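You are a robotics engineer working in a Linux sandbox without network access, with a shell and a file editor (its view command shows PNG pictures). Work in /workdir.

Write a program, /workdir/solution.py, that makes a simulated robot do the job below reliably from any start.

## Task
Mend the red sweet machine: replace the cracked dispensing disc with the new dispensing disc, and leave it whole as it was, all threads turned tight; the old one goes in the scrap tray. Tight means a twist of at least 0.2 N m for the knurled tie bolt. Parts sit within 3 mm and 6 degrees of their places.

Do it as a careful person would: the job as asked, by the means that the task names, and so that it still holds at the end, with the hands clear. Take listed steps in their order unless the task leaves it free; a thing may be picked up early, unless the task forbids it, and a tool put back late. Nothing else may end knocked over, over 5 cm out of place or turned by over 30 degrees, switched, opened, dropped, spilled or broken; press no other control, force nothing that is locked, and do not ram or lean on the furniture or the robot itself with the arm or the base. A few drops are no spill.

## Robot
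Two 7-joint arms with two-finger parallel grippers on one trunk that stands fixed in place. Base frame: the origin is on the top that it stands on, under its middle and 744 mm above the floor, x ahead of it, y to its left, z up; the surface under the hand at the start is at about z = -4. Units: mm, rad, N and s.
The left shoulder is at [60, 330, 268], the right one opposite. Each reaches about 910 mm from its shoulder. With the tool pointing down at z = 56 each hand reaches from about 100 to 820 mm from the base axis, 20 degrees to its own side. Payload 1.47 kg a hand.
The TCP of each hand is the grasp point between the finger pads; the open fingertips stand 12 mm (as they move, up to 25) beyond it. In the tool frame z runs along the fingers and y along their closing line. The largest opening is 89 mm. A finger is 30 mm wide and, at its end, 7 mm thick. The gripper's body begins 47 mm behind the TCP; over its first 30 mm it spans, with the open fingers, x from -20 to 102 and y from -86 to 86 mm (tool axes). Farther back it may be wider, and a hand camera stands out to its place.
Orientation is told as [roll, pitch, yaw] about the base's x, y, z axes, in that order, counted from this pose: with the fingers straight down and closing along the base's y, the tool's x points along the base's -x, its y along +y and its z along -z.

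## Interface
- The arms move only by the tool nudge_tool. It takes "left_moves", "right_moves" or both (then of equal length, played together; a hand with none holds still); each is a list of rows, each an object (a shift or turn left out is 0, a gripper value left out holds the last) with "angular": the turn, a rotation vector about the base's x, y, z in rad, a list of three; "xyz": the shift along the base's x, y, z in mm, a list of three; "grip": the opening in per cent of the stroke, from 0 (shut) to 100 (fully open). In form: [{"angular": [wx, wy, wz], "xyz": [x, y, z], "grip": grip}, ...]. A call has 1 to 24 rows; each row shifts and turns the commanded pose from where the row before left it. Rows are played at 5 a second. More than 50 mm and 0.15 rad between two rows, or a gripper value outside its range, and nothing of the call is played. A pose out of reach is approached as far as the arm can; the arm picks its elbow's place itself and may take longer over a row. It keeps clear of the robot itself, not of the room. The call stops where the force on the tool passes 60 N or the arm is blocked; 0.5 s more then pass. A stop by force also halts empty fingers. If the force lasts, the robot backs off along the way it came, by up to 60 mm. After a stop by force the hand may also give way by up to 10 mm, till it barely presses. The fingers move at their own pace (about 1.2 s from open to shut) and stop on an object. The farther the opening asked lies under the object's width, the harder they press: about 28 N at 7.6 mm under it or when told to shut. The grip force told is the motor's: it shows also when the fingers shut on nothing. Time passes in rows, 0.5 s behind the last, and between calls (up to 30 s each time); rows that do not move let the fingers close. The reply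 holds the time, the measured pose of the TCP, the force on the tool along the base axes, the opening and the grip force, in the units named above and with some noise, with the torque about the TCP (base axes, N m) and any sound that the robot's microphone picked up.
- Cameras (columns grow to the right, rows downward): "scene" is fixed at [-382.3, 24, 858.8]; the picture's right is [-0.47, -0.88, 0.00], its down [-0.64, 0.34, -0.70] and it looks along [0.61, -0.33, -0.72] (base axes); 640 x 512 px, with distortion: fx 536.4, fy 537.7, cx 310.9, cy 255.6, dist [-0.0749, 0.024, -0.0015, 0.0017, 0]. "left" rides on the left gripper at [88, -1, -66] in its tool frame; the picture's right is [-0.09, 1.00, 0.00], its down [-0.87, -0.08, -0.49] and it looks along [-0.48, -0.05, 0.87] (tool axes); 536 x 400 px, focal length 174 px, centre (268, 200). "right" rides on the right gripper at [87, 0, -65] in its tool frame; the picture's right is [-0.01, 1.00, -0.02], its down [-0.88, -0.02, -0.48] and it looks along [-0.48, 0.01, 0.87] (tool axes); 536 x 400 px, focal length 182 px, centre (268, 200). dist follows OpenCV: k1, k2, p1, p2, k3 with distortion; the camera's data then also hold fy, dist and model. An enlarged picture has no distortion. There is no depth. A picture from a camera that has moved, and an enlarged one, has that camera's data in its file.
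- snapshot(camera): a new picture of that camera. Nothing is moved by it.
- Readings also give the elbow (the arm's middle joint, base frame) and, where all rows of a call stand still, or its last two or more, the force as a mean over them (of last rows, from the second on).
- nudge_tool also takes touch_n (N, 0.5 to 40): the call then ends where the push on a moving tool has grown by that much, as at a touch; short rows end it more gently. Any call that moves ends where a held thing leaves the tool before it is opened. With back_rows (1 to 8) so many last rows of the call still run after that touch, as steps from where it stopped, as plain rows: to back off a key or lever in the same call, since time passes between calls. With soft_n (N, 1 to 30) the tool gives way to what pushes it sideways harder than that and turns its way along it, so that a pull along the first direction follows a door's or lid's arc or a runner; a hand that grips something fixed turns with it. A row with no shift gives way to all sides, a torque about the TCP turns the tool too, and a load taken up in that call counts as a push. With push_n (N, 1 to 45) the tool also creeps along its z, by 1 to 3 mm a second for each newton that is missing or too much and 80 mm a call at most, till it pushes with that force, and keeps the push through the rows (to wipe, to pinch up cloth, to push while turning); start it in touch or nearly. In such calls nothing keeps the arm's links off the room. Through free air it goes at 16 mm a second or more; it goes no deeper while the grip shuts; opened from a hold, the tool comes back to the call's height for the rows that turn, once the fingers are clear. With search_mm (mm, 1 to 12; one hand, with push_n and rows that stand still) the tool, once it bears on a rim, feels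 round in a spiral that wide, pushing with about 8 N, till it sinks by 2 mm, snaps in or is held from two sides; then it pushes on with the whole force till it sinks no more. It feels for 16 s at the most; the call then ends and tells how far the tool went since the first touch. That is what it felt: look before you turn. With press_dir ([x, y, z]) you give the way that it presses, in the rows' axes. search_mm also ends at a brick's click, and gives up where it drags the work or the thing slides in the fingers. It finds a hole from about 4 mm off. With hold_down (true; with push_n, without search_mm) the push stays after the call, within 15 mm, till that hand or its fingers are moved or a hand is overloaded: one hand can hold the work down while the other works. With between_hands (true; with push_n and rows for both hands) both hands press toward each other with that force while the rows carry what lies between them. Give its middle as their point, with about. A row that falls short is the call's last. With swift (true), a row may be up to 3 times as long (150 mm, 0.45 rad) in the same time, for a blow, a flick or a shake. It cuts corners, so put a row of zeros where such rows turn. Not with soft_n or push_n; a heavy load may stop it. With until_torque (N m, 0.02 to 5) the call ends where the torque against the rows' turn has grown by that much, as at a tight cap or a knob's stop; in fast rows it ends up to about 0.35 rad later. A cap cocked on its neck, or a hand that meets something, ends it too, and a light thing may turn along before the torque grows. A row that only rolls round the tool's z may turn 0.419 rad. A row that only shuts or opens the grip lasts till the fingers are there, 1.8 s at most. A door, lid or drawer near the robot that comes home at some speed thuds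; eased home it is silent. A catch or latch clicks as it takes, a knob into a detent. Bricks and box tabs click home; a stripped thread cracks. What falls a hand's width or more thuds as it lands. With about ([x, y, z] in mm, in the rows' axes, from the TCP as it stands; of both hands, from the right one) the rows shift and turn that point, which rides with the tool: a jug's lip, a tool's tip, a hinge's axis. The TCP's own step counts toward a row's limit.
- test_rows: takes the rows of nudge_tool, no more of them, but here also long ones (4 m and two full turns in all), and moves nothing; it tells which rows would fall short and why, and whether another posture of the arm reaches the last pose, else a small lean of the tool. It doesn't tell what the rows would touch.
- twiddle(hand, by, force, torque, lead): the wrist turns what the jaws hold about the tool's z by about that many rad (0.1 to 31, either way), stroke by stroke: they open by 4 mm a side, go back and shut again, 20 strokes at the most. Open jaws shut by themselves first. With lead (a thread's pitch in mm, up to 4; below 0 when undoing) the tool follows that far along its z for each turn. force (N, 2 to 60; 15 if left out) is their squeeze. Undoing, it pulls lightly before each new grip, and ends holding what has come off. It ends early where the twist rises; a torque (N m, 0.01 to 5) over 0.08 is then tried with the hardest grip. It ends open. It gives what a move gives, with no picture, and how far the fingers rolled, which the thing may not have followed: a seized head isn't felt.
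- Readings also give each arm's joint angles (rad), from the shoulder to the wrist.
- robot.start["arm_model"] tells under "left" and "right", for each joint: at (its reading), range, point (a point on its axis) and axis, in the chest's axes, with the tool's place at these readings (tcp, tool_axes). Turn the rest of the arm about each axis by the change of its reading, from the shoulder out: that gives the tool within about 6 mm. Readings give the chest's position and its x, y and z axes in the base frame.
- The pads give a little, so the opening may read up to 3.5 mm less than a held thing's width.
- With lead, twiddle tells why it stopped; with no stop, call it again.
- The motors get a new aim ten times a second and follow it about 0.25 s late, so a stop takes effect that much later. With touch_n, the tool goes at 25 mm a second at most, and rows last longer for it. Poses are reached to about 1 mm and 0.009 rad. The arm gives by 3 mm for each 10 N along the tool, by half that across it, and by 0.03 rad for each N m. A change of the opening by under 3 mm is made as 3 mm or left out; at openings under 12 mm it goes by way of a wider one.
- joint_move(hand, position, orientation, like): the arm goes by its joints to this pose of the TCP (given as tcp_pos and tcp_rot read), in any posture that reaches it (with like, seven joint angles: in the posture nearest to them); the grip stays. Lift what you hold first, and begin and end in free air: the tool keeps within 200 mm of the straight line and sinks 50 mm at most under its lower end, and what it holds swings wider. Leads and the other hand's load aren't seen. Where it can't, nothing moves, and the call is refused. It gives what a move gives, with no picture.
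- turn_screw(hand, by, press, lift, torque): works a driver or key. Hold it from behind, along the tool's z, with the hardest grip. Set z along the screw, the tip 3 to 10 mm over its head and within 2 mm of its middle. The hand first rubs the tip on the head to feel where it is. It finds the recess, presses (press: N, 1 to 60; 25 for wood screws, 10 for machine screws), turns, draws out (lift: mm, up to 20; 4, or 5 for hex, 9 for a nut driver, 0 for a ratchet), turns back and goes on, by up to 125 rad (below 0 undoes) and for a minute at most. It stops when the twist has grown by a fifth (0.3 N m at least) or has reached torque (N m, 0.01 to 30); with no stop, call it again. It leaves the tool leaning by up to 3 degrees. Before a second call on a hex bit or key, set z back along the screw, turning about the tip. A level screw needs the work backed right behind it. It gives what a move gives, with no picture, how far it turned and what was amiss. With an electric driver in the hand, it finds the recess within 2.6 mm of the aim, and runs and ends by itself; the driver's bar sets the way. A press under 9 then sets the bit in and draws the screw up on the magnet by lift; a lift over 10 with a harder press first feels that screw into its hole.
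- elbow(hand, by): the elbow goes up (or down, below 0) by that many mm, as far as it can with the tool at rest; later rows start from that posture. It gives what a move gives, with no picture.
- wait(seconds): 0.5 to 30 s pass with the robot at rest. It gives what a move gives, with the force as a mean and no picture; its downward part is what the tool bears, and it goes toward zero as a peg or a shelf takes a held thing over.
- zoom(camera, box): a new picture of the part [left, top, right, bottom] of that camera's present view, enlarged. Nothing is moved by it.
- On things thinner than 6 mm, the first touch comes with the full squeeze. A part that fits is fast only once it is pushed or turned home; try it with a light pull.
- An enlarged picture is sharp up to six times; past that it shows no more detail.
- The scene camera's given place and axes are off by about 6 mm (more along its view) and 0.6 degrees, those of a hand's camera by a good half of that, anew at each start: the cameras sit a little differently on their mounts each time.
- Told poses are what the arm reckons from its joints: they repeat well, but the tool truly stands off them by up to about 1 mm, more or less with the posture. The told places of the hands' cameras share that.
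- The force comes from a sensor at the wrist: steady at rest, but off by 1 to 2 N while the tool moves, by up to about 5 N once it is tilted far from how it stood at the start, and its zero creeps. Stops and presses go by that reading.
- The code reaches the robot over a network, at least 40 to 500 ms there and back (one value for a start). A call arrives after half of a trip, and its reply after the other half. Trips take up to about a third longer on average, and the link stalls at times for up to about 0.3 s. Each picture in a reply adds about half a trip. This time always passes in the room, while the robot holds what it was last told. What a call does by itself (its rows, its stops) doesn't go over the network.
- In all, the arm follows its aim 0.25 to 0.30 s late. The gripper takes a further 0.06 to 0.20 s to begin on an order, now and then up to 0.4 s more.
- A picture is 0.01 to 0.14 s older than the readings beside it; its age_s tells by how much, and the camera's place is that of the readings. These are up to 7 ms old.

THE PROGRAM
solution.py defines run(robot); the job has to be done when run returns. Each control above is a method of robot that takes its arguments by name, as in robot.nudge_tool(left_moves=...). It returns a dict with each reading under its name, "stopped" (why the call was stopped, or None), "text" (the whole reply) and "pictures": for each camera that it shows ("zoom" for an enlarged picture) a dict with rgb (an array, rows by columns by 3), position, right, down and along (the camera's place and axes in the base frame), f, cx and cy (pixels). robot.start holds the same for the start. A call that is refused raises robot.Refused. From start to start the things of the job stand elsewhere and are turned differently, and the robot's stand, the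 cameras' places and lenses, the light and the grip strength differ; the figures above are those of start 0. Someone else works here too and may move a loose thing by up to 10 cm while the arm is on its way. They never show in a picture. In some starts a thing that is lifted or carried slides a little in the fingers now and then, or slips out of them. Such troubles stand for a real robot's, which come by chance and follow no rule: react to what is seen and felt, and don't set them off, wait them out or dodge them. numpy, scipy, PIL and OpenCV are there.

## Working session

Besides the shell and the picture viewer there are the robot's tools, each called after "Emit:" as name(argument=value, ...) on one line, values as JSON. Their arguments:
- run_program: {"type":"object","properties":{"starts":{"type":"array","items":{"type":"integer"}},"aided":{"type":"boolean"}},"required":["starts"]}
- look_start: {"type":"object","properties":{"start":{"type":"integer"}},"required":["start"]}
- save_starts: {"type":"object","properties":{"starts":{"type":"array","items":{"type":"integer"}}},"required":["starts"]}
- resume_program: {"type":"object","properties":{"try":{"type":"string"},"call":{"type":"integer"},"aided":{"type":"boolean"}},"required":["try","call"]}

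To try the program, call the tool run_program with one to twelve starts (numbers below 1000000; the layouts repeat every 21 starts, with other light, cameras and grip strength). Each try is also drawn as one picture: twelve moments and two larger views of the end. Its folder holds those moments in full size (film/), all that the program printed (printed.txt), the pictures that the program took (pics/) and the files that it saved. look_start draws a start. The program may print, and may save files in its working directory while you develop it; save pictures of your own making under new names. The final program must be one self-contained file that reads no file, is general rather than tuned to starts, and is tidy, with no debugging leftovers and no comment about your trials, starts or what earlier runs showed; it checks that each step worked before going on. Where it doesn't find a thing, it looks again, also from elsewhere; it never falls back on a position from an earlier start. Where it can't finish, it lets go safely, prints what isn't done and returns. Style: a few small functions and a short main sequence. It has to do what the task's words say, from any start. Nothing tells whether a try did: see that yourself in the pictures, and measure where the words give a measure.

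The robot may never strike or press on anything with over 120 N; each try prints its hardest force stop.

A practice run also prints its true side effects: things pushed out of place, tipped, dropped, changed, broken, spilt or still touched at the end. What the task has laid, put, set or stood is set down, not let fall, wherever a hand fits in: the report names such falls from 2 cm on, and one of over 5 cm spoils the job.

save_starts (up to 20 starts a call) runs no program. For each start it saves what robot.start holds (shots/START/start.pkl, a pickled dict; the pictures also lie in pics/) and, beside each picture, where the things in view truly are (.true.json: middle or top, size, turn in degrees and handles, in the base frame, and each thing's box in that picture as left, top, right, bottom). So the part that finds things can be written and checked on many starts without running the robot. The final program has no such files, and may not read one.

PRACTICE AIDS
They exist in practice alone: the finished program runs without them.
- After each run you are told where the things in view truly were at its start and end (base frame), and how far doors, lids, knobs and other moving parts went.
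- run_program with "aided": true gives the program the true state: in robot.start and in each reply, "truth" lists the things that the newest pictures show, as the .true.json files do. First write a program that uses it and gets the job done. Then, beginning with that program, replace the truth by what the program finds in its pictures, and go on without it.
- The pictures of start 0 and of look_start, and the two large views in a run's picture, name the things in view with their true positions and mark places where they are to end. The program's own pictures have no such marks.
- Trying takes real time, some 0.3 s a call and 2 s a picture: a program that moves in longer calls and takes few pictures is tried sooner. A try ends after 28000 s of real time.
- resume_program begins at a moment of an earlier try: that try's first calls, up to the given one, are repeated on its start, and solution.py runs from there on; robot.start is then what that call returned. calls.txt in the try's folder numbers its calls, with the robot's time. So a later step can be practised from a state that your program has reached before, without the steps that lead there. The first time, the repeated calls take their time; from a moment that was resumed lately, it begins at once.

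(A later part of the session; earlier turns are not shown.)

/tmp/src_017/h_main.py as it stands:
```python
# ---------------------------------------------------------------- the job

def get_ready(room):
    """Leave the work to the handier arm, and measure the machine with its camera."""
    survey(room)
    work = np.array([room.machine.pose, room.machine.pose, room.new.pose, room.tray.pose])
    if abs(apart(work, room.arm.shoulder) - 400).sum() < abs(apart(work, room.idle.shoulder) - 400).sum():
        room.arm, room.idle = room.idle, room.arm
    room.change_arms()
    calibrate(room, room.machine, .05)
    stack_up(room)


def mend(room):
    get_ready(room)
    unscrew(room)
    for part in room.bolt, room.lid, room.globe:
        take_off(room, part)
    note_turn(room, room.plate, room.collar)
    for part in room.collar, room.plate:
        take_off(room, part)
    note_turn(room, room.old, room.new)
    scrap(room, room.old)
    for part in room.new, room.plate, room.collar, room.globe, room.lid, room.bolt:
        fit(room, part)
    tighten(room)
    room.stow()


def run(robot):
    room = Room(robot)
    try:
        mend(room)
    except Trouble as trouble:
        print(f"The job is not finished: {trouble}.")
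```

```bash
cd /workdir; cat src/c_vision.py src/d_arm.py
```

```text
# ---------------------------------------------------------------- seeing

class View:
    """A hand camera's picture, with its edges sorted by direction."""
    BINS = 16

    def __init__(self, picture):
        self.rgb, self.f, self.centre = picture["rgb"], picture["f"], (picture["cx"], picture["cy"])
        axes = np.transpose([picture[key] for key in ("right", "down", "along")])
        self.pose = frame(picture["position"], Rotation.from_matrix(axes).as_rotvec())
        self.tone = cv2.GaussianBlur(np.sqrt(self.rgb + np.float32(4)), (0, 0), .9)
        dx, dy = (cv2.Sobel(self.tone, -1, *order) for order in ((1, 0), (0, 1)))
        slope = np.sqrt((dx * dx + dy * dy).sum(2))
        self.grain = max(.25, np.median(slope[slope > .01]))
        crest = cv2.Canny(*(np.int16(d * 100 / self.grain) for d in (dx, dy)), 100, 200, L2gradient=True) > 0
        self.strength = crest * slope / (slope + 2 * self.grain)
        self.heading = np.arctan2(2 * (dx * dy).sum(2), (dx * dx - dy * dy).sum(2)) / 2 + PI / 2
        self.clear = np.pad(np.ones(np.subtract(slope.shape, 4), bool), 2)

    def hide(self, centres, radii):
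        """Mask what these balls cover."""
        rows, columns = np.indices(self.clear.shape)
        rays = np.dstack([columns - self.centre[0], rows - self.centre[1], np.full(rows.shape, self.f)])
        centres = moved(centres, inv(self.pose))
        reach = rays / norm(rays, axis=2, keepdims=True) @ centres.T
        self.clear &= (reach < np.sqrt((centres ** 2).sum(1) - radii ** 2)).all(2)
        self.strength *= self.clear

    def project(self, points):
        local = moved(points, inv(self.pose))
        return local[..., :2] * (self.f / np.maximum(local[..., 2:], 1e-3)) + np.float32(self.centre)

    def trace(self, edges):
        """Pixels and picture directions of edge points, and which of them can be seen."""
        points, ways, facing = np.moveaxis(edges, -2, 0)
        pixels = self.project(points)
        ways = self.project(points + ways) - pixels
        pixels = np.clip(pixels, 0, np.float32(self.clear.shape[::-1]) - 1)
        seen = self.clear[pixels[..., 1].astype(int), pixels[..., 0].astype(int)]
        return pixels, ways, seen & (np.einsum("...i,...i", np.float32(self.pose[:3, 3]) - points, facing) > 0)

    def evidence(self, slack):
        """For each direction and pixel: is there such an edge within `slack` pixels, more than by chance?"""
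        size = 2 * round(slack) + 1
        maps = []
        for k in range(self.BINS):
            edges = self.strength * (np.cos(2 * (self.heading - k * PI / self.BINS)) > .88)
            near = cv2.GaussianBlur(cv2.dilate(edges, np.ones((size, size))), (0, 0), .4 + slack / 2)
            maps.append(near - .8 * cv2.blur(near, (5 * size + 10,) * 2))
        return np.array(maps)


def agreement(views, outline, guesses, slack):
    """How well the outline lies on the pictures' edges, for each guess (x, y, z, yaw, size)."""
    maps = [v.evidence(slack * v.f / np.median(norm(guesses[:, :3] - v.pose[:3, 3], axis=1))) for v in views]
    scores = []
    for some in np.array_split(np.float32(guesses), 1 + len(guesses) * len(outline) // 50000):
        turns = np.float32(Rotation.from_rotvec(-some[:, 3:4] * UP).as_matrix()) * some[:, 4, None, None]
        edges = (np.float32(outline).reshape(-1, 3) @ turns).reshape(len(some), -1, 3, 3)
        edges[:, :, 0] += some[:, None, :3]
        total = count = 0
        for view, evidence in zip(views, maps):
            pixels, ways, seen = view.trace(edges)
            bins = np.rint(np.arctan2(ways[..., 1], ways[..., 0]) * (View.BINS / PI)).astype(int) % View.BINS
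            pixels = np.rint(pixels).astype(int)
            total += (evidence[bins, pixels[..., 1], pixels[..., 0]] * seen).mean(1)
            count += seen.mean(1)
        scores.append(total / np.maximum(count, .3 * len(views) + .3))
    return np.concatenate(scores)


def search(views, outline, low, high, slack, fine, allowed=None):
    """The best guess (x, y, z, yaw, size) between two bounds, and its agreement."""
    unit = 1 / np.array([1, 1, 1, norm(outline[:, 0, :2], axis=1).max(), norm(outline[:, 0], axis=1).max()])
    count = 2 * np.prod(np.maximum(1, np.subtract(high, low) / (2 * slack * unit)))
    guesses = rng.uniform(low, high, (int(np.clip(count, 1000, 300000)), 5))
    if allowed:
        guesses = guesses[allowed(guesses)]
    guesses = guesses[np.argsort(-agreement(views, outline[::max(1, len(outline) // 30)], guesses, slack))]
    for keep, slack in zip((150, 80, 40, 20, 10, 5), np.geomspace(slack, fine, 6)):
        steps = rng.normal(size=(keep, 1800 // keep, 5)) * unit * slack * .7
        steps[:, 0] = 0
        guesses = np.clip(guesses[:keep, None] + steps, low, high)
        scores = agreement(views, outline, guesses.reshape(-1, 5), slack).reshape(keep, -1)
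        guesses = guesses[np.arange(keep), scores.argmax(1)][np.argsort(-scores.max(1))]
    return guesses[0], scores.max()


def nearest_edges(view, edges, slack):
    """Look across each edge point for the picture's edge: its pixel, its normal and a weight."""
    pixels, ways, seen = view.trace(edges)
    ways /= norm(ways, axis=1, keepdims=True) + 1e-9
    across = ways[:, ::-1] * (1, -1)
    steps = np.arange(-slack - 1, slack + 1.01, .25)
    spots = np.float32([pixels[:, None] + k * ways[:, None] + steps[:, None] * across[:, None] for k in range(-3, 4)])
    profile = np.mean([cv2.remap(view.tone, s, None, cv2.INTER_LINEAR, None, cv2.BORDER_REPLICATE) for s in spots], 0)
    slope, steps = norm(profile[:, 8:] - profile[:, :-8], axis=2) * 4 / view.grain, steps[4:-4]
    crests = np.pad(slope[:, 1:-1] * (slope[:, 1:-1] >= np.maximum(slope[:, 2:], slope[:, :-2])), ((0, 0), (1, 1)))
    best = (np.sqrt(crests) * np.exp(-(steps / slack) ** 2)).argmax(1)
    return pixels + steps[best, None] * across, across, seen * np.clip(crests[np.arange(len(best)), best] - .7, 0, 1)


def refine(model, spread, slacks, shown=None):
    """Fit small corrections x, of about the given spread, so that model(x) = [(view, edges)] meets the pictures.

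    `shown` is a like list that tells where to look for the edges at first.
    """
    x = np.zeros(len(spread))
    for slack in slacks:
        hits = [nearest_edges(view, edges, slack) for view, edges in shown or model(x * spread)]

        def misses(x):
            return np.concatenate([x] + [weight * ((view.project(edges[:, 0]) - pixels) * across).sum(1)
                                         for (view, edges), (pixels, across, weight) in zip(model(x * spread), hits)])
        x, shown = least_squares(misses, x, loss="cauchy", f_scale=5 if shown else max(.5, slack / 5), max_nfev=20).x, None
    return x * spread


def locate(view, edges, reach, twist, fine=.8):
    """The shift and turn, within bounds, that bring edges to where one picture shows them, and the agreement there."""
    middle = (edges[:, 0].min(0) + edges[:, 0].max(0)) / 2
    edges, guess, reach = placed(edges, frame(-middle)), np.r_[middle, 0, 1], np.r_[reach, twist, 0]
    best, score = search([view], edges, guess - reach, guess + reach, 2.5 * fine, fine)
    x = best[:4] + refine(lambda x: [(view, placed(edges, frame(best[:3] + x[:3]) @ spin(best[3] + x[3])))],
                          reach[:4] / 5, (4, 3, 2))
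    return frame(x[:3]) @ spin(x[3]) @ frame(-middle), score


# ---------------------------------------------------------------- the arms

def fingertip(opening):
    """How far the fingertips stand beyond the TCP."""
    return np.sqrt(54.7 ** 2 - (opening / 2 - 9) ** 2) - 29.5


def hand_balls(opening):
    """Balls (x, y, z, radius) that fill the fingers, the gripper and its camera, in the tool frame."""
    y, tip = opening / 2, fingertip(opening)
    half = [(x, y + 5, tip - back, 9) for x in (-8, 8) for back in (8, 22, 38)]
    half += [(0, y + 18, tip - 58, 20), (0, y * .8 + 27, -62, 24), (0, 20, -80, 42), (0, 20, -115, 42)]
    pairs = [(x, y * sign, z, radius) for x, y, z, radius in half for sign in (1, -1)]
    return np.array(pairs + [(0, 0, -150, 46), (55, 0, -110, 25), (92, 0, -82, 34)])


FINGERS, IN_SIGHT, HAND = 12, 18, 23  # how many of these are fingers, show in the hand's camera, and are there in all
ELBOW, WRIST = 14, 24  # among the arm's balls
ORDINARY = (-PI, -PI, -2, .45, -PI, -1, -PI), (PI, PI, 2, 4, PI, PI, PI)  # postures that the robot takes as asked
READINESS = np.c_[[1, 1, 1, 1, 1, 1, 4]]  # the robot leaves rolls of the tool to the last joint
FOLDED = np.array([[0, 0, 0, PI, 0, 0, 0]])
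# Balls that fill the folded right arm: joints before the ball, its place from the shoulder, its radius.
ARM_BALLS = np.array([
    (0, 0, 0, -255, 66), (0, -75, 0, -235, 32), (0, 0, 0, -200, 52), (0, 0, 0, -150, 52), (0, 0, 0, -100, 52),
    (1, 0, 5, -50, 54), (1, 0, 0, 0, 58), (2, 0, 70, 0, 60), (2, 0, 70, 55, 52), (2, 0, 66, 112, 56),
    (2, 0, 0, 115, 54), (2, 0, 0, 160, 50), (3, 0, 0, 205, 50), (3, 25, 5, 255, 52), (3, 52, 12, 293, 56),
    (4, 52, -68, 293, 54), (4, 90, -70, 250, 46), (4, 127, -62, 203, 50), (4, 130, 0, 195, 48), (4, 130, 0, 145, 46),
    (5, 130, 0, 90, 46), (5, 130, -25, 45, 44), (5, 130, -45, 0, 42), (5, 130, -45, -50, 48),
    (6, 130, 18, -50, 48), (6, 206, 0, -30, 50), (6, 206, 0, -85, 46), (6, 206, 0, -130, 46)])


class Linkage:
    """The geometry of one arm."""

    def __init__(self, side, start):
        self.side, self.model = side, {key: np.array(value) for key, value in start["arm_model"][side].items()}
        self.chest = frame(start["chest position"])
        self.chest[:3, :3] = np.transpose(start["chest axes"])
        self.flange = frame(self.model["tcp"], Rotation.from_matrix(self.model["tool_axes"].T).as_rotvec())
        self.shoulder = self.chest @ frame(self.model["point"][1])
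        self.low, self.high = np.clip(self.model["range"].T, *ORDINARY)
        self.links = ARM_BALLS[:, 0].astype(int)
        mirror = (1, 1 if side == "right" else -1, 1)
        balls = np.c_[ARM_BALLS[:, 1:4] * mirror + self.shoulder[:3, 3], np.ones(len(ARM_BALLS))]
        self.riders = inv(self.frames(FOLDED)[0, self.links]) @ balls[..., None]

    def frames(self, postures):
        """The motion of the base and of each link, and last the tool's pose."""
        chain = [np.tile(self.chest, (len(postures), 1, 1))]
        for point, axis, angles in zip(self.model["point"], self.model["axis"], (postures - self.model["at"]).T):
            joint = np.tile(np.eye(4), (len(postures), 1, 1))
            joint[:, :3, :3] = Rotation.from_rotvec(angles[:, None] * axis).as_matrix()
            joint[:, :3, 3] = point - joint[:, :3, :3] @ point
            chain.append(chain[-1] @ joint)
        return np.stack(chain + [chain[-1] @ self.flange], 1)

    def steer(self, postures, poses, rounds):
        """The postures nearest to the given ones that bring the tool to the poses, and whether they do."""
        points = np.c_[self.model["point"], np.ones(7)][..., None]
        for _ in range(rounds):
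            chain = self.frames(postures)
            tools, axes = chain[:, 8], (chain[:, :7, :3, :3] @ self.model["axis"][..., None])[..., 0]
            levers = tools[:, None, :3, 3] - (chain[:, :7, :3] @ points)[..., 0]
            turns = Rotation.from_matrix(poses[..., :3, :3] @ tools[:, :3, :3].swapaxes(1, 2)).as_rotvec()
            error = np.c_[(poses[..., :3, 3] - tools[:, :3, 3]) / 300, turns]
            effect = np.concatenate([np.cross(axes, levers) / 300, axes], 2) * READINESS
            step = READINESS * effect @ np.linalg.solve(effect.swapaxes(1, 2) @ effect + 1e-4 * np.eye(6), error[..., None])
            postures = postures + step[..., 0] / np.maximum(1, norm(step, axis=1))
        return postures, norm(error, axis=1) < .01

    def balls(self, postures, hand):
        """Places and radii of the balls that fill the arm and the hand."""
        chain = self.frames(postures)
        arm = (chain[:, self.links, :3] @ self.riders)[..., 0]
        held = hand[:, :3] @ chain[:, 8, :3, :3].swapaxes(1, 2) + chain[:, 8, None, :3, 3]
        return np.float32(np.hstack([arm, held])), np.float32(np.r_[ARM_BALLS[:, 4], hand[:, 3]])


class Arm(Linkage):
    """One arm's controls and readings."""

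    def __init__(self, side, robot):
        super().__init__(side, robot.start)
        self.robot, self.reply, self.load, self.camera_fix = robot, robot.start, None, None
        self.lens = View(robot.start["pictures"][side])
        self.lens.pose = inv(self.tool) @ self.lens.pose

    def read(self, name):
        return np.array(self.reply[f"{self.side}_{name}"])

    @property
    def tool(self):
        return frame(self.read("tcp_pos"), Rotation.from_euler("xyz", self.read("tcp_rot")).as_rotvec()) @ DOWN

    @property
    def posture(self):
        return self.read("joint angles")

    @property
    def opening(self):
        return float(self.read("grip_width"))

    @property
    def holding(self):
        return self.load is not None and self.opening > self.load.width * .4

    @property
    def hand(self):
        balls = hand_balls(self.opening)
        return balls if self.load is None else np.vstack([balls, self.load.balls(self.load.held)])

    def call(self, control, **arguments):
        """Run a control. True if it ended at a touch or a twist that was asked for."""
        try:
            self.reply = getattr(self.robot, control)(**arguments)
        except self.robot.Refused as refusal:
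            raise Refusal(f"a move was refused: {refusal}")
        stop = self.reply["stopped"] or ""
        if self.load and ("left the tool" in stop or not self.holding):
            raise Trouble(f"the {self.load.name} slipped out of the fingers")
        if stop and "asked" not in stop:
            raise Trouble(stop)
        return bool(stop)

    def nudge(self, shift, turn=(0, 0, 0), pace=40, swing=.14, opening=None, **stops):
        """Shift and turn the tool in even rows of at most `pace` and `swing`."""
        count = int(max(norm(shift) / pace, norm(turn) / swing)) + 1
        row = {"xyz": np.divide(shift, count).tolist(), "angular": np.divide(turn, count).tolist()}
        if opening:
            row["grip"] = opening / .89
        return any(self.call("nudge_tool", **{f"{self.side}_moves": [row] * min(24, left)}, **stops)
                   for left in range(count, 0, -24))

    def glide(self, pose, **options):
        turn = Rotation.from_matrix(pose[:3, :3] @ self.tool[:3, :3].T).as_rotvec()
        return self.nudge(pose[:3, 3] - self.tool[:3, 3], turn, **options)

    def grip(self, opening):
        self.load = None
        self.call("nudge_tool", **{f"{self.side}_moves": [{"grip": opening / .89}]})

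    def jump(self, posture):
        """Move by the joints. True if the arm then has this posture."""
        pose = self.frames(posture[None])[0, 8] @ DOWN
        try:
            self.call("joint_move", hand=self.side, position=pose[:3, 3].tolist(), like=posture.tolist(),
                      orientation=Rotation.from_matrix(pose[:3, :3]).as_euler("xyz").tolist())
        except Refusal:
            return False
        return np.ptp(self.balls(np.array([posture, self.posture]), self.hand)[0], axis=0).max() < 35

    def look(self, edges=None, margin=0):
        """A picture from this hand, enlarged around the given edges, with the hand's own shape masked."""
        if edges is None:
            view = View(self.robot.snapshot(camera=self.side)["pictures"][self.side])
        else:
            whole = np.array(self.lens.rgb.shape[1::-1])
            points = np.vstack([edges[:, 0] + margin * way for way in np.r_[np.eye(3), -np.eye(3)]])
            pixels = self.lens.project(moved(points, inv(self.tool)))
            half = whole * np.clip(np.max((np.ptp(pixels, axis=0) + 16) / whole), 1 / 6, 1) / 2
            middle = np.clip((pixels.min(0) + pixels.max(0)) / 2, half, whole - half)
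            box = np.r_[middle - half, middle + half].astype(int).tolist()
            view = View(self.robot.zoom(camera=self.side, box=box)["pictures"]["zoom"])
        if self.camera_fix is not None:
            view.pose = view.pose @ self.camera_fix
        fingers = hand_balls(self.opening)[:IN_SIGHT]
        view.hide(moved(fingers[:, :3], self.tool), fingers[:, 3])
        return view
```

```bash
cd /workdir; cat src/e_plan.py src/f_find.py
```

```text
# ---------------------------------------------------------------- getting about

class Room:
    """The things that are known, and ways for the working arm between them."""

    def __init__(self, robot):
        self.arm, self.idle = (Arm(side, robot) for side in SIDES)
        self.parts, fixed = machine_parts(), furnishings()
        self.bolt, self.lid, self.globe, self.collar, self.plate, self.old, self.new = self.parts
        self.table, self.wall, self.leaflet, self.tray, self.stand, self.machine, _ = fixed
        self.things, self.views = [*fixed, *self.parts], []

    def home(self, part):
        return raised(self.machine.pose, part.seat * part.size) @ spin(part.yaw)

    def fitted(self, part):
        return apart(part.pose, self.machine.pose) < 30

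    def pile(self, pose):
        """The table and what stands on it at this place."""
        loose = self.machine, self.tray, *self.parts
        return [self.table] + [thing for thing in loose if thing.pose is not None and apart(thing.pose, pose) < 50]

    def edge_gap(self, places):
        """How far places are inside the table's edges."""
        return (TABLE - abs(moved(places, inv(self.table.pose))[:, :2])).min(1)

    def distance(self, points, but=()):
        return np.min([thing.distance(points) for thing in self.things
                       if thing.pose is not None and thing is not self.arm.load and thing not in but], 0)

    def clearance(self, postures, hand, touched=()):
        """The working arm's least gap in each posture. Fingers and load may meet the things in `touched`."""
        centres, radii = self.arm.balls(postures, hand)
        links = np.r_[self.arm.links, np.full(len(hand), 8)]
        tips = (links == 8) & ~np.isin(np.arange(len(links)) - len(ARM_BALLS), range(FINGERS, HAND))
        rest = (links > 1) & ~tips
        others, other_radii = self.idle.balls(self.idle.posture[None], self.idle.hand)
        own = separations(centres, radii, centres[:, :len(ARM_BALLS)], radii[:len(ARM_BALLS)])
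        gaps = [self.distance(centres[:, rest]) - radii[rest], self.distance(centres[:, tips], touched) - radii[tips],
                separations(centres, radii, others, other_radii).min(2) - 35,
                centres[:, ELBOW, 2:] - (centres[:, WRIST, 2:] + self.arm.shoulder[2, 3]) / 2,
                own[:, links[:, None] - self.arm.links > 2],
                (np.minimum(postures - self.arm.low, self.arm.high - postures) - .12) * 200]
        return np.hstack(gaps).min(1)

    def entries(self, paths, hand, touched=(), tries=6):
        """For each path of tool poses, the best posture from which the arm can follow it, and its cost (inf if none)."""
        arm, every = self.arm, np.repeat(paths, tries, 0)
        bearing = np.arctan2(*(every[:, 0, 1::-1, 3] - arm.shoulder[1::-1, 3]).T)
        seeds = rng.normal((0, 0, 0, 2, 0, 1.3, 0), (.7, .5, .7, .4, .7, .5, 1.5), (len(every), 7))
        seeds[:, 0] += bearing * arm.model["axis"][0, 2]
        seeds[::tries] = arm.posture
        first, reached = arm.steer(seeds, every[:, 0], 14)
        first = (first + PI) % (2 * PI) - PI
        postures, gaps = first.copy(), np.where(reached, 30., -1)
        for poses in every.swapaxes(0, 1):
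            live = gaps > 0
            if live.any():
                postures[live], reached = arm.steer(postures[live], poses[live], 3)
                gaps[live] = np.minimum(gaps[live], self.clearance(postures[live], hand, touched)) * reached
        costs = norm(first - arm.posture, axis=1) * .3 + abs(first[:, [2, 4]]).sum(1) * .3 + (30 - gaps) / 8
        costs = np.where(gaps > 0, costs, np.inf).reshape(-1, tries)
        return first.reshape(-1, tries, 7)[np.arange(len(paths)), costs.argmin(1)], costs.min(1)

    def route(self, goal, stride):
        """Postures, at most `stride` apart, that lead the working arm clear of everything to the goal."""
        arm, hand = self.arm, self.arm.hand
        ends = np.array([arm.posture, goal])
        for count, spread, needed in ((2, .3, 15), (150, .3, 15), (300, .5, 12), (300, .4, 6), (600, .8, 6), (600, .6, 1)):
            nodes = self.waypoints(ends, count, spread)
            nodes = np.vstack([ends, nodes[self.clearance(nodes, hand) > needed]])
            lengths = norm((nodes[:, None] - nodes) * (1, 1.5, 1, 1, .7, .7, .3), axis=2) + .5
            lengths[lengths > stride], sound = np.inf, set()
            for _ in range(300):
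                before, way = dijkstra(lengths, indices=1, return_predecessors=True)[1], [0]
                while before[way[-1]] >= 0:
                    way.append(before[way[-1]])
                legs = set(zip(way, way[1:]))
                for a, b in legs - sound:
                    if self.passable(nodes[a], nodes[b], hand, needed):
                        sound.add((a, b))
                    else:
                        lengths[a, b] = lengths[b, a] = np.inf
                if legs <= sound:
                    break
            if legs and legs <= sound:
                return nodes[way[1:]]
        raise Refusal("no clear way was found for the arm")

    def waypoints(self, ends, count, spread):
        """Random postures around the way between two, in which a load keeps about the lean that it has at either end."""
        postures = np.linspace(*ends, count) + rng.normal(0, spread, (count, 7))
        poses, level = self.arm.frames(postures)[:, 8], np.repeat(self.arm.frames(ends)[:, 8], count // 2, 0)
        for pose, like in zip(poses, level):
            pose[:3, :3] = (spin(yaw_of(pose) - yaw_of(like)) @ like)[:3, :3]
        return self.arm.steer(postures, poses, 2)[0] if self.arm.load and spread < .6 else postures

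    def passable(self, start, end, hand, needed):
        """Is a joint move clear, but for leaving tight ends, and does the tool stay near the straight line?"""
        postures = np.linspace(start, end, 3 + int(norm(end - start) / .06))
        places, gaps = self.arm.frames(postures)[:, 8, :3, 3], self.clearance(postures, hand)
        ramp = np.arange(len(gaps)) / 2 - 3
        return (norm(places - np.linspace(*places[[0, -1]], len(places)), axis=1).max() < 150
                and places[:, 2].min() > places[[0, -1], 2].min() - 35
                and all(gaps > np.minimum(gaps[0] + ramp, gaps[-1] + ramp[::-1]).clip(None, needed)))

    def travel(self, goal):
        """Go to a posture. Where the robot refuses a leg or takes another posture, go on in shorter legs."""
        for stride in 9, 2.5, 2, 2, 1.7:
            if all(map(self.arm.jump, self.route(goal, stride))):
                return
        raise Refusal("the arm does not take the posture that it needs")

    def visit(self, paths, hand=None, touched=(), extra=0):
        """Go to the start of the handiest of these paths. Gives its number, or None if none can be reached."""
        postures, costs = self.entries(np.array(paths), self.arm.hand if hand is None else hand, touched, 12)
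        while np.isfinite(costs).any():
            best = np.argmin(costs + extra)
            try:
                self.travel(postures[best])
                return best
            except Refusal:
                costs[norm((postures - postures[best])[:, :4], axis=1) < 1] = np.inf

    def stow(self):
        """Bring the working arm up and away from the work."""
        poses = np.array([self.arm.shoulder @ spin(angle) @ frame((out, 0, up)) @ DOWN
                          for angle, out, up in product(around(18), (240, 330), (130, 230))])
        work = [self.machine.pose, self.tray.pose, self.idle.shoulder, self.new.pose]
        nearness = np.min([apart(poses, pose) for pose in work if pose is not None], 0)
        self.visit(poses[:, None], extra=-(np.minimum(nearness, 450) + np.minimum(apart(poses, work[0]), 550)) / 60)

    def swap(self):
        self.arm, self.idle = self.idle, self.arm

    def change_arms(self):
        self.stow()
        self.swap()


def separations(centres, radii, others, other_radii):
    squares = (centres ** 2).sum(2)[..., None] + (others ** 2).sum(2)[:, None] - 2 * centres @ others.swapaxes(1, 2)
    return np.sqrt(abs(squares)) - radii[:, None] - other_radii


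# ---------------------------------------------------------------- finding things

def look_around(room):
    """Pictures all round from both hands, by rolling the wrists where they stand."""
    for _ in SIDES:
        arm, start = room.arm, room.arm.posture
        rolls = (start[6] + around(4)[1:] + PI) % (2 * PI) - PI
        room.views.append(arm.look())
        for roll in sorted(np.clip(rolls, -2.8, 2.8), key=lambda roll: -roll * start[6]):
            if room.passable(arm.posture, np.r_[start[:6], roll], arm.hand, -35) and arm.jump(np.r_[start[:6], roll]):
                room.views.append(arm.look())
        room.swap()


def vantages(place, distances, tilts, yaws=around(12)):
    """Tool poses that point at a place, each as a path of one step."""
    return np.array([[frame(place) @ spin(yaw) @ lean(tilt) @ DOWN @ frame(-distance * UP)]
                     for distance, tilt, yaw in product(distances, tilts, yaws)])


def find_table(room):
    def bears_robot(guesses):
        feet = (np.array([0, 60 + 330j, 60 - 330j]) - guesses[:, :2] @ [[1], [1j]]) * np.exp(-1j * guesses[:, 3:4])
        return ((abs(feet.real) < TABLE[0] - 25) & (abs(feet.imag) < TABLE[1] - 25)).all(1)

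    look_around(room)
    best, score = search(room.views, room.table.outline, (-750, -750, -5, 0, 1), (750, 750, -5, PI, 1), 14, 5, bears_robot)
    if score < room.table.least:
        for arm in room.arm, room.idle:
            arm.nudge(20 * UP, (0, .1, 0))
        raise Trouble("the table's edges were not found")
    room.table.pose = frame(best[:3]) @ spin(best[3])


def find_on_table(room, thing, views, slack):
    """Search the free part of the table for a thing of unknown size."""
    def free(guesses):
        return (room.edge_gap(guesses[:, :3]) > border) & (room.distance(guesses[:, :3] + 8 * UP, [room.table]) > 12)

    middle, reach, border = room.table.pose[:3, 3], (780, 780, 6), 1.3 * norm(thing.outline[:, 0, :2], axis=1).mean()
    best, score = search(views, thing.outline, (*middle - reach, 0, .93), (*middle + reach, thing.repeat, 1.07), slack, 3, free)
    if score > thing.least * (1 if len(views) > 2 else 1.4):
        thing.pose, thing.size = frame(best[:3]) @ spin(best[3]), best[4]


def look_for(room, machine):
    """Find the table, the wall behind it and everything that stands on it."""
    find_table(room)
    sought = {machine: 8, room.leaflet: 16, room.new: 5, room.tray: 8, room.stand: 6}
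    for thing, slack in sought.items():
        if thing.pose is None:
            find_on_table(room, thing, room.views, slack)
    laid_out = [thing.pose for thing in (machine, room.new, room.stand) if thing.pose is not None]
    room.wall.pose = room.table.pose @ spin(PI * (sum((inv(room.table.pose) @ pose)[1, 3] for pose in laid_out) > 0))
    zones = [room.table.pose @ frame((x, y, 0)) for x, y in product((-400, 0, 400), (-200, 200))]
    for zone in sorted(zones, key=lambda zone: -apart(zone, room.arm.tool) - apart(zone, room.idle.tool)):
        missing = [thing for thing in sought if thing.pose is None]
        if missing and apart(zone, room.idle.shoulder) < apart(zone, room.arm.shoulder):
            room.swap()
        if missing and room.visit(vantages(zone[:3, 3], (430, 520), (0, .3, .6))) is not None:
            room.views.append(room.arm.look())
            for thing in missing:
                find_on_table(room, thing, room.views[-1:], sought[thing])
    for thing in machine, room.new, room.tray:
        if thing.pose is None:
            raise Trouble(f"the {thing.name} was not found")
    stack_up(room)
    return True


def stack_up(room):
    """Take the parts' sizes and places, and the table's height, from the whole machine's."""
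    for part in room.parts:
        part.size = room.machine.size
        if part is not room.new:
            part.pose = room.home(part)
    room.bolt.pose[2, 3] -= THREAD
    for thing in room.table, room.tray, room.new:
        thing.pose[2, 3] = room.machine.pose[2, 3]


def adjust(views, thing, size_spread):
    """Fit a thing's pose and size, together with how the camera really sits, to views from several sides."""
    found = [locate(view, thing.edges(), (25, 25, 25), .3 * bool(thing.repeat)) for view in views]
    shown = [(view, thing.edges(change @ thing.pose)) for view, (change, score) in zip(views, found) if score > thing.least]
    if len(shown) < 4:
        raise Trouble(f"the {thing.name} was not seen from enough sides")

    def model(x):
        edges = placed(thing.outline * (thing.size + x[4]), frame(x[:3]) @ thing.pose @ spin(x[3]))
        return [(view, placed(edges, view.pose @ inv(view.pose @ frame(x[5:8], x[8:])))) for view, _ in shown]

    spread = np.array([9, 9, 9, .1 * bool(thing.repeat), size_spread] + [3] * 3 + [.006] * 3)
    x = refine(model, spread, (3, 4, 3, 2), shown)
    thing.pose, thing.size = frame(x[:3]) @ thing.pose @ spin(x[3]), thing.size + x[4]
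    return frame(x[5:8], x[8:])


def calibrate(room, thing, size_spread=0):
    """Measure a thing from near and far and from all round, and so correct the working arm's camera."""
    arm, views = room.arm, []
    top, first = thing.pose[:3, 3] + thing.outline[:, 0, 2].max() * thing.size * UP, yaw_of(arm.tool)
    for turn, distance, tilt in ((0, 230, .2), (1, 45, .1), (2, 120, .7), (3.1, 140, -.15), (4.1, 45, .2), (5.2, 110, -.1)):
        if room.visit(vantages(top, [distance], (tilt, tilt + .15), first + turn + np.linspace(-.5, .5, 5))) is None:
            room.visit(vantages(top, (distance, distance + 30), (tilt, .3)))
        views.append(arm.look(thing.edges(), 15))
    arm.camera_fix = adjust(views, thing, size_spread)


def measure(room, thing, reach=12, twist=.25):
    """Look closely at a thing where it is thought to be, and correct its pose. False if it isn't there."""
    edges, depth = thing.edges(), 5
    if thing is room.bolt:  # its shaft may be hidden, and it is too thin to tell its distance
        edges, depth = edges[edges[:, 0, 2] > thing.pose[2, 3] - 16 * (not room.fitted(thing))], 0
    change, score = locate(room.arm.look(edges, reach), edges, (reach, reach, depth), twist * bool(thing.repeat), thing.loose)
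    if score < 1.3 * thing.least:
        return False
    thing.pose = change @ thing.pose
    if thing in room.parts[1:] and abs(thing.pose[2, 3] - room.home(thing)[2, 3]) < 4:
        follow(room, thing)
    return True


def follow(room, part):
    """Correct the machine's place by that of a part that sits in it."""
    off = part.pose[:2, 3] - room.machine.pose[:2, 3]
    play = min(.6, norm(off) / 2) if part.repeat else 4
    for thing in room.pile(room.machine.pose)[1:]:
        if thing is not part:
            thing.pose[:2, 3] += off * max(0, 1 - play / (norm(off) + 1e-9))


def inspect(room, thing, **options):
    """Go over a thing and measure it."""
    top = thing.edges()[:, 0]
    middle = np.r_[top[:, :2].mean(0), top[:, 2].max()]
    return room.visit(vantages(middle, (110, 160), (.1, .4, .7))) is not None and measure(room, thing, **options)


def find_again(room, thing):
    """Search for a thing that has slipped or been moved, ever more widely and from one side after another."""
    def free(guesses):
        return room.distance(guesses[:, :3] + 8 * UP, (room.table, room.tray, room.machine, thing)) > 0

    last, lying = thing.pose, thing.edges(thing.lying(0 * UP, 0))
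    middle = np.r_[last[:2, 3], room.table.pose[2, 3]]
    for attempt, reach in enumerate((170, 170, 300, 500, 700)):
        room.visit(vantages(middle, (280, 360), (0, .25, .5)), extra=rng.uniform(0, 4, 72))
        best, score = search([room.arm.look()], lying, (*middle - (reach, reach, 0), 0, 1),
                             (*middle + (reach, reach, 4), thing.repeat, 1), 4 + thing.loose, 1 + thing.loose, free)
        thing.pose = thing.lying(best[:3], best[3] if thing.repeat else yaw_of(last))
        if score > thing.least * .7 and inspect(room, thing):
            return
        thing.pose = last
        if last[2, 3] > middle[2] + 60 and inspect(room, thing, reach=20 + 25 * attempt, twist=thing.repeat / 2):
            return
    raise Trouble(f"the {thing.name} is lost")


def make_sure(room, thing, **options):
    if not inspect(room, thing, **options):
        find_again(room, thing)


def measure_held(arm):
    """See how the carried part sits between the fingers: the change against what is believed."""
    part = arm.load
    view, edges = arm.look(part.edges(arm.tool @ part.held), 8), part.edges(part.held)

    def slid(x):
        return frame(x[:3] + 20 * UP) @ lean(x[3]) @ frame(-20 * UP)

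    return slid(refine(lambda x: [(view, placed(edges, arm.tool @ slid(x)))], np.array([1, 1, 1, .02]), (14, 10, 6, 4, 2)))
```

```bash
cd /workdir; cat src/g_work.py src/h_main.py
```

```text
# ---------------------------------------------------------------- moving parts

def parking(room, part, toward=None):
    """Poses for a part on bare table, roomy and near the machine."""
    grid = np.array([(x, y, 0.) for x, y in product(range(-640, 640, 20), range(-400, 401, 20))])
    spots, busy = moved(grid, room.table.pose), np.ones(len(grid))
    for view in room.views:
        pixels, _, seen = view.trace(np.stack([spots, 0 * spots + UP, 0 * spots + UP], 1))
        clutter = cv2.blur(view.strength + (view.rgb.min(2) > 235) * np.float32(.05), (41, 41))
        busy = np.where(seen, np.minimum(busy, clutter[tuple(pixels.astype(int).T[::-1])]), busy)
    outs = [norm(spots[:, :2] - arm.shoulder[:2, 3], axis=1) for arm in (room.arm, room.idle)]
    gap = np.min([room.distance(spots + 12 * UP, (room.table, part)), room.edge_gap(spots) - 15, outs[1] - 110], 0)
    costs = (norm(spots - (room.machine.pose if toward is None else toward)[:3, 3], axis=1) + 4 * np.maximum(0, 110 - gap)
             + 2 * np.maximum(0, abs(outs[0] - 430) - 150) + 3000 * np.minimum(busy, .1))
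    costs[gap < 80], chosen = np.inf, []
    while len(chosen) < 10 and np.isfinite(costs).any():
        chosen.append(spots[costs.argmin()])
        costs[norm(spots - chosen[-1], axis=1) < 70] = np.inf
    centred = frame((55 * (part is room.bolt), 0, 0)) @ part.lying(0 * UP, 0)
    return [(frame(spot) @ spin(yaw) @ centred, rank * .25) for rank, spot in enumerate(chosen) for yaw in around(8) + rank]


def descents(part, poses):
    """The upright paths by which the tool comes down to these poses."""
    heights = np.linspace(max(115, part.rise * part.size + 22), 0, 5)
    return np.stack([raised(poses, height) for height in heights], 1)


def loaded_hand(part, grasp):
    return np.vstack([hand_balls(part.opening), part.balls(inv(grasp))])


def best_goal(room, part, grasp, goals):
    """Of the (pose, cost) goals, the handiest for this grasp: its cost, its pose and the posture above it."""
    poses, extra = map(np.array, zip(*goals))
    postures, costs = room.entries(descents(part, poses @ grasp), loaded_hand(part, grasp), room.pile(poses[0]) + [part])
    best = np.argmin(costs + extra)
    return costs[best] + extra[best], poses[best], postures[best]


def plan_move(room, part, goals):
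    """A grasp that suits both ends: (posture above the part, its turn, grasp, goal, posture above the goal) or None."""
    turns = np.array([spin(angle) for angle in around(18 if part is room.bolt and room.fitted(part) else 1)])
    picks, plans = [], []
    for grasp in part.grasps:
        postures, costs = room.entries(descents(part, part.pose @ turns @ grasp), hand_balls(part.opening), room.pile(part.pose), 24)
        picks += [(cost + 4 * np.arccos(-grasp[2, 2].clip(-1, 1)), posture, turn, grasp)
                  for cost, posture, turn in zip(costs, postures, turns) if cost < np.inf]
    for cost, posture, turn, grasp in sorted(picks, key=lambda pick: pick[0]):
        more, goal, above = best_goal(room, part, grasp, goals)
        if more < np.inf:
            plans.append((cost + more, posture, turn, grasp, goal, above))
        if len(plans) * len(goals) > 150:
            break
    return min(plans, key=lambda plan: plan[0])[1:] if plans else None


def descend(arm, part, pose):
    """Bring the open fingers down around a part, by touch once they are close."""
    arm.glide(raised(pose, 22), opening=part.opening)
    if arm.glide(pose, pace=4, touch_n=4):
        if arm.tool[2, 3] > pose[2, 3] + 3.5:
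            raise Trouble(f"the fingers met something above the {part.name}")
        arm.nudge(2 * UP)


def pick(room, part, grasp):
    """From above a part: go down, take it and lift it."""
    arm, over = room.arm, room.arm.tool[2, 3]
    descend(arm, part, part.pose @ grasp)
    arm.grip(0)
    if abs(arm.opening - part.width * part.size) > 2.9:
        part.lost = True
        raise Trouble(f"the fingers did not close on the {part.name}")
    part.held, arm.load = inv(arm.tool) @ part.pose, part
    part.held[1, 3] = inv(grasp)[1, 3]
    part.seen = measure_held(arm)
    arm.nudge((over - arm.tool[2, 3]) * UP, pace=14)


def let_go(room, part, pose):
    """Open, note where the part now is, and rise."""
    part.pose = pose
    room.arm.grip(part.opening)
    room.arm.nudge(110 * UP, pace=30)


def lay_down(room, goal):
    arm, part = room.arm, room.arm.load
    pose = goal @ inv(part.held)
    arm.glide(raised(pose, 45), pace=30)
    if not arm.nudge(-60 * UP, pace=3, touch_n=3) or arm.tool[2, 3] > pose[2, 3] + 20:
        raise Trouble(f"the place for the {part.name} is not as it was seen")
    let_go(room, part, goal)


def seat(room, goal):
    """Lower the carried part into the machine by touch, feeling around where it lands too high."""
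    arm, part = room.arm, room.arm.load
    pose = goal @ inv(part.held)
    arm.glide(raised(pose, part.rise * part.size + 6), pace=30)
    for k in range(16):
        aim = pose[:2, 3] + .7 * np.sqrt(k) * np.array([np.cos(2.4 * k), np.sin(2.4 * k)])
        arm.nudge(np.r_[aim - arm.tool[:2, 3], 0])
        arm.nudge((pose[2, 3] - 5 - arm.tool[2, 3]) * UP, pace=2, touch_n=3)
        if arm.tool[2, 3] < pose[2, 3] + 3.5:
            return let_go(room, part, goal)
        arm.nudge(3 * UP)
    raise Trouble(f"the {part.name} does not go into its seat")


def confirm(room, part):
    part.lost = not measure(room, part)
    if part.lost:
        raise Trouble(f"the {part.name} is not where it should be")


def recover(room):
    """After a mishap: get the hand clear, and put down what it still holds."""
    arm, part = room.arm, room.arm.load
    if part:
        under = arm.tool @ part.held
        part.pose, part.lost = part.lying(np.r_[under[:2, 3], room.table.pose[2, 3]], yaw_of(under)), True
        if room.fitted(part):
            part.pose = room.home(part)
    if not arm.holding:
        arm.grip(np.clip(arm.opening + 13, 24, 89))
    for _ in range(5):
        if min(room.distance(moved(arm.hand[:, :3], arm.tool), [room.wall]) - arm.hand[:, 3]) < 15:
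            arm.nudge(40 * UP, pace=15)
    if arm.holding:
        cost, goal, above = best_goal(room, part, inv(part.held), parking(room, part))
        if cost == np.inf:
            arm.nudge(-400 * UP, pace=4, touch_n=3)
            return let_go(room, part, part.pose)
        room.travel(above)
        lay_down(room, goal)


def move(room, part, targets):
    """Bring a part to one of targets(), or nearer to them. True once it is there."""
    if part.lost:
        find_again(room, part)
    plan = plan_move(room, part, targets())
    if not plan:
        room.change_arms()
        plan = plan_move(room, part, targets())
    direct = bool(plan)
    plan = plan or plan_move(room, part, parking(room, part, targets()[0][0]))
    if not plan:
        return False
    if room.arm.camera_fix is None:
        calibrate(room, part)
        return False
    posture, turn, grasp, goal, above = plan
    part.pose = part.pose @ turn
    room.travel(posture)
    confirm(room, part)
    pick(room, part, grasp)
    room.travel(above)
    part.held = inv(part.seen) @ measure_held(room.arm) @ part.held
    fitting = apart(goal, room.machine.pose) < 30
    (seat if fitting else lay_down)(room, goal)
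    confirm(room, part)
    square = part is room.bolt or abs(yaw_of(inv(goal) @ part.pose)) < .07
    return square and abs(part.pose[2, 3] - goal[2, 3]) < 3.5 if fitting else direct


def take_off(room, part):
    return move(room, part, lambda: parking(room, part))


def fit(room, part):
    turns = around(18 if part is room.bolt else 3 if part is room.new else 1)
    return move(room, part, lambda: [(room.home(part) @ spin(turn), 0) for turn in turns])


def scrap(room, part):
    make_sure(room, room.tray)
    move(room, part, lambda: [(room.tray.pose @ frame((x, 0, 4)) @ spin(yaw), abs(x) / 15)
                              for x, yaw in product((0, -15, 15), around(18))])
    make_sure(room, room.tray)
    return all(abs((inv(room.tray.pose) @ part.pose)[:3, 3]) < (35, 25, 13))


def note_turn_of(room, part):
    """See how a part is turned in the machine. The collar is turned like the plate, the new disc like the old."""
    make_sure(room, part, twist=part.repeat / 2)
    for each in part, room.new if part is room.old else room.collar:
        each.yaw = yaw_of(part.pose)
        if room.fitted(each):
            each.pose = frame(each.pose[:3, 3]) @ spin(each.yaw)
    return True


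# ---------------------------------------------------------------- the thread

def reach_knob(room, sense):
    """Put the open fingers around the knob from above. Gives the turn that one stroke can make."""
    arm, bolt = room.arm, room.bolt
    grasp = frame((fingertip(bolt.width) + 2.5) * UP) @ DOWN
    if room.lid.lost:
        find_again(room, room.lid)
    for stroke in sense * np.array([5.6, 4.5, 3, 1.5]):
        turns = [spin(yaw) for yaw in around(36)]
        paths = [[raised(bolt.pose @ turn @ grasp, height) for height in (100, 50)]
                 + [bolt.pose @ turn @ spin(roll) @ grasp for roll in np.linspace(0, stroke, 14)] for turn in turns]
        chosen = room.visit(paths, hand_balls(bolt.opening), room.pile(bolt.pose))
        if chosen is not None:
            confirm(room, room.lid)
            bolt.pose[:2, 3] = room.machine.pose[:2, 3]
            descend(arm, bolt, bolt.pose @ turns[chosen] @ grasp)
            return stroke
    room.change_arms()
    calibrate(room, room.lid)
    raise Trouble("the knob was out of reach")


def strokes(room, sense):
    """Take hold of the knob for stroke after stroke. Gives each stroke's turn, and the turns made before it."""
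    arm, bolt = room.arm, room.bolt
    longest = reach_knob(room, sense)
    start, turns = arm.tool, 0
    for stroke in [sense * 1.5] + [longest] * int(5 + 7 * 2 * PI / abs(longest)):  # a quarter turn centres the knob
        arm.grip(0)
        roll = arm.posture[6]
        yield stroke * UP, turns
        arm.grip(bolt.opening)
        turns += abs(arm.posture[6] - roll) / (2 * PI)
        arm.nudge(0 * UP, (arm.posture[6] - roll) * UP, swing=.41)
        arm.glide(raised(start, sense * min(THREAD, turns)))


def unscrew(room, bolt):
    """Turn the bolt out till a light pull meets nothing."""
    arm = room.arm
    for stroke, turns in strokes(room, 1):
        if turns > 4.5:
            slack = arm.read("force")[2]
            arm.nudge(2.5 * UP)
            pull = slack - arm.read("force")[2]
            arm.nudge(-2.5 * UP)
            if pull < 3:
                let_go(room, bolt, room.home(bolt))
                return True
        if turns:
            arm.nudge(stroke / (2 * PI), stroke, swing=.41)
        else:
            arm.nudge(0 * UP, stroke, push_n=HOLD_DOWN)
    return False


def tighten(room, bolt):
    """Screw the bolt in and twist it tight. Where its thread does not take, set it in anew."""
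    arm, snug, twists = room.arm, False, [.26, .3, .35]
    for stroke, turns in strokes(room, -1):
        if snug and turns < 3:
            break
        if snug and twist_tight(arm, twists):
            let_go(room, bolt, raised(room.home(bolt), -THREAD))
            return True
        snug = not snug and arm.nudge(0 * UP, stroke, swing=.3 if turns < 3.5 else .16, push_n=3, until_torque=.13)
    let_go(room, bolt, bolt.pose)
    if snug:
        unscrew(room, bolt)
    fit(room, bolt)
    return False


def twist_tight(arm, twists):
    """Try the last of these twists (N m); once the fingers have slipped at them all, use their hardest grip."""
    if twists:
        return arm.nudge(0 * UP, -.7 * UP, swing=.03, push_n=HOLD_DOWN, until_torque=twists.pop())
    return arm.call("twiddle", hand=arm.side, by=.4, force=40, torque=.26, lead=1)


# ---------------------------------------------------------------- the job

def ease(room):
    """From how many sides the working arm gets at the knob, the new disc and the tray."""
    return np.prod([.1 + np.isfinite(room.entries(vantages(raised(thing.pose, 30)[:3, 3], (20, 100), (0, .6)),
                                                  hand_balls(40), room.pile(thing.pose))[1]).mean()
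                    for thing in (room.bolt, room.bolt, room.new, room.tray)])


def size_up(room, machine):
    """Leave the work to the handier arm, and measure the machine with its camera."""
    room.change_arms()
    first = ease(room)
    room.change_arms()
    if ease(room) < first:
        room.swap()
    calibrate(room, machine, .05)
    stack_up(room)
    for thing in room.new, room.tray:
        make_sure(room, thing, reach=20)
    return True


def persist(room, step, thing):
    """Take a step till it has worked, clearing up after each mishap."""
    for _ in range(8):
        try:
            if step(room, thing):
                return True
        except Trouble as trouble:
            print(f"Trying again: {trouble}.")
            for _ in range(3):
                with suppress(Trouble):
                    recover(room)
                    break
    return False


def run(robot):
    room = Room(robot)
    bolt, lid, globe, collar, plate, old, new = room.parts
    steps = [(look_for, room.machine), (size_up, room.machine), (unscrew, bolt),
             (take_off, bolt), (take_off, lid), (take_off, globe), (note_turn_of, plate),
             (take_off, collar), (take_off, plate), (note_turn_of, old), (scrap, old),
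             *((fit, part) for part in (new, plate, collar, globe, lid, bolt)), (tighten, bolt)]
    while steps and persist(room, *steps[0]):
        steps.pop(0)
    for step, thing in steps:
        print("Not done:", step.__name__.replace("_", " "), "the", thing.name)
```

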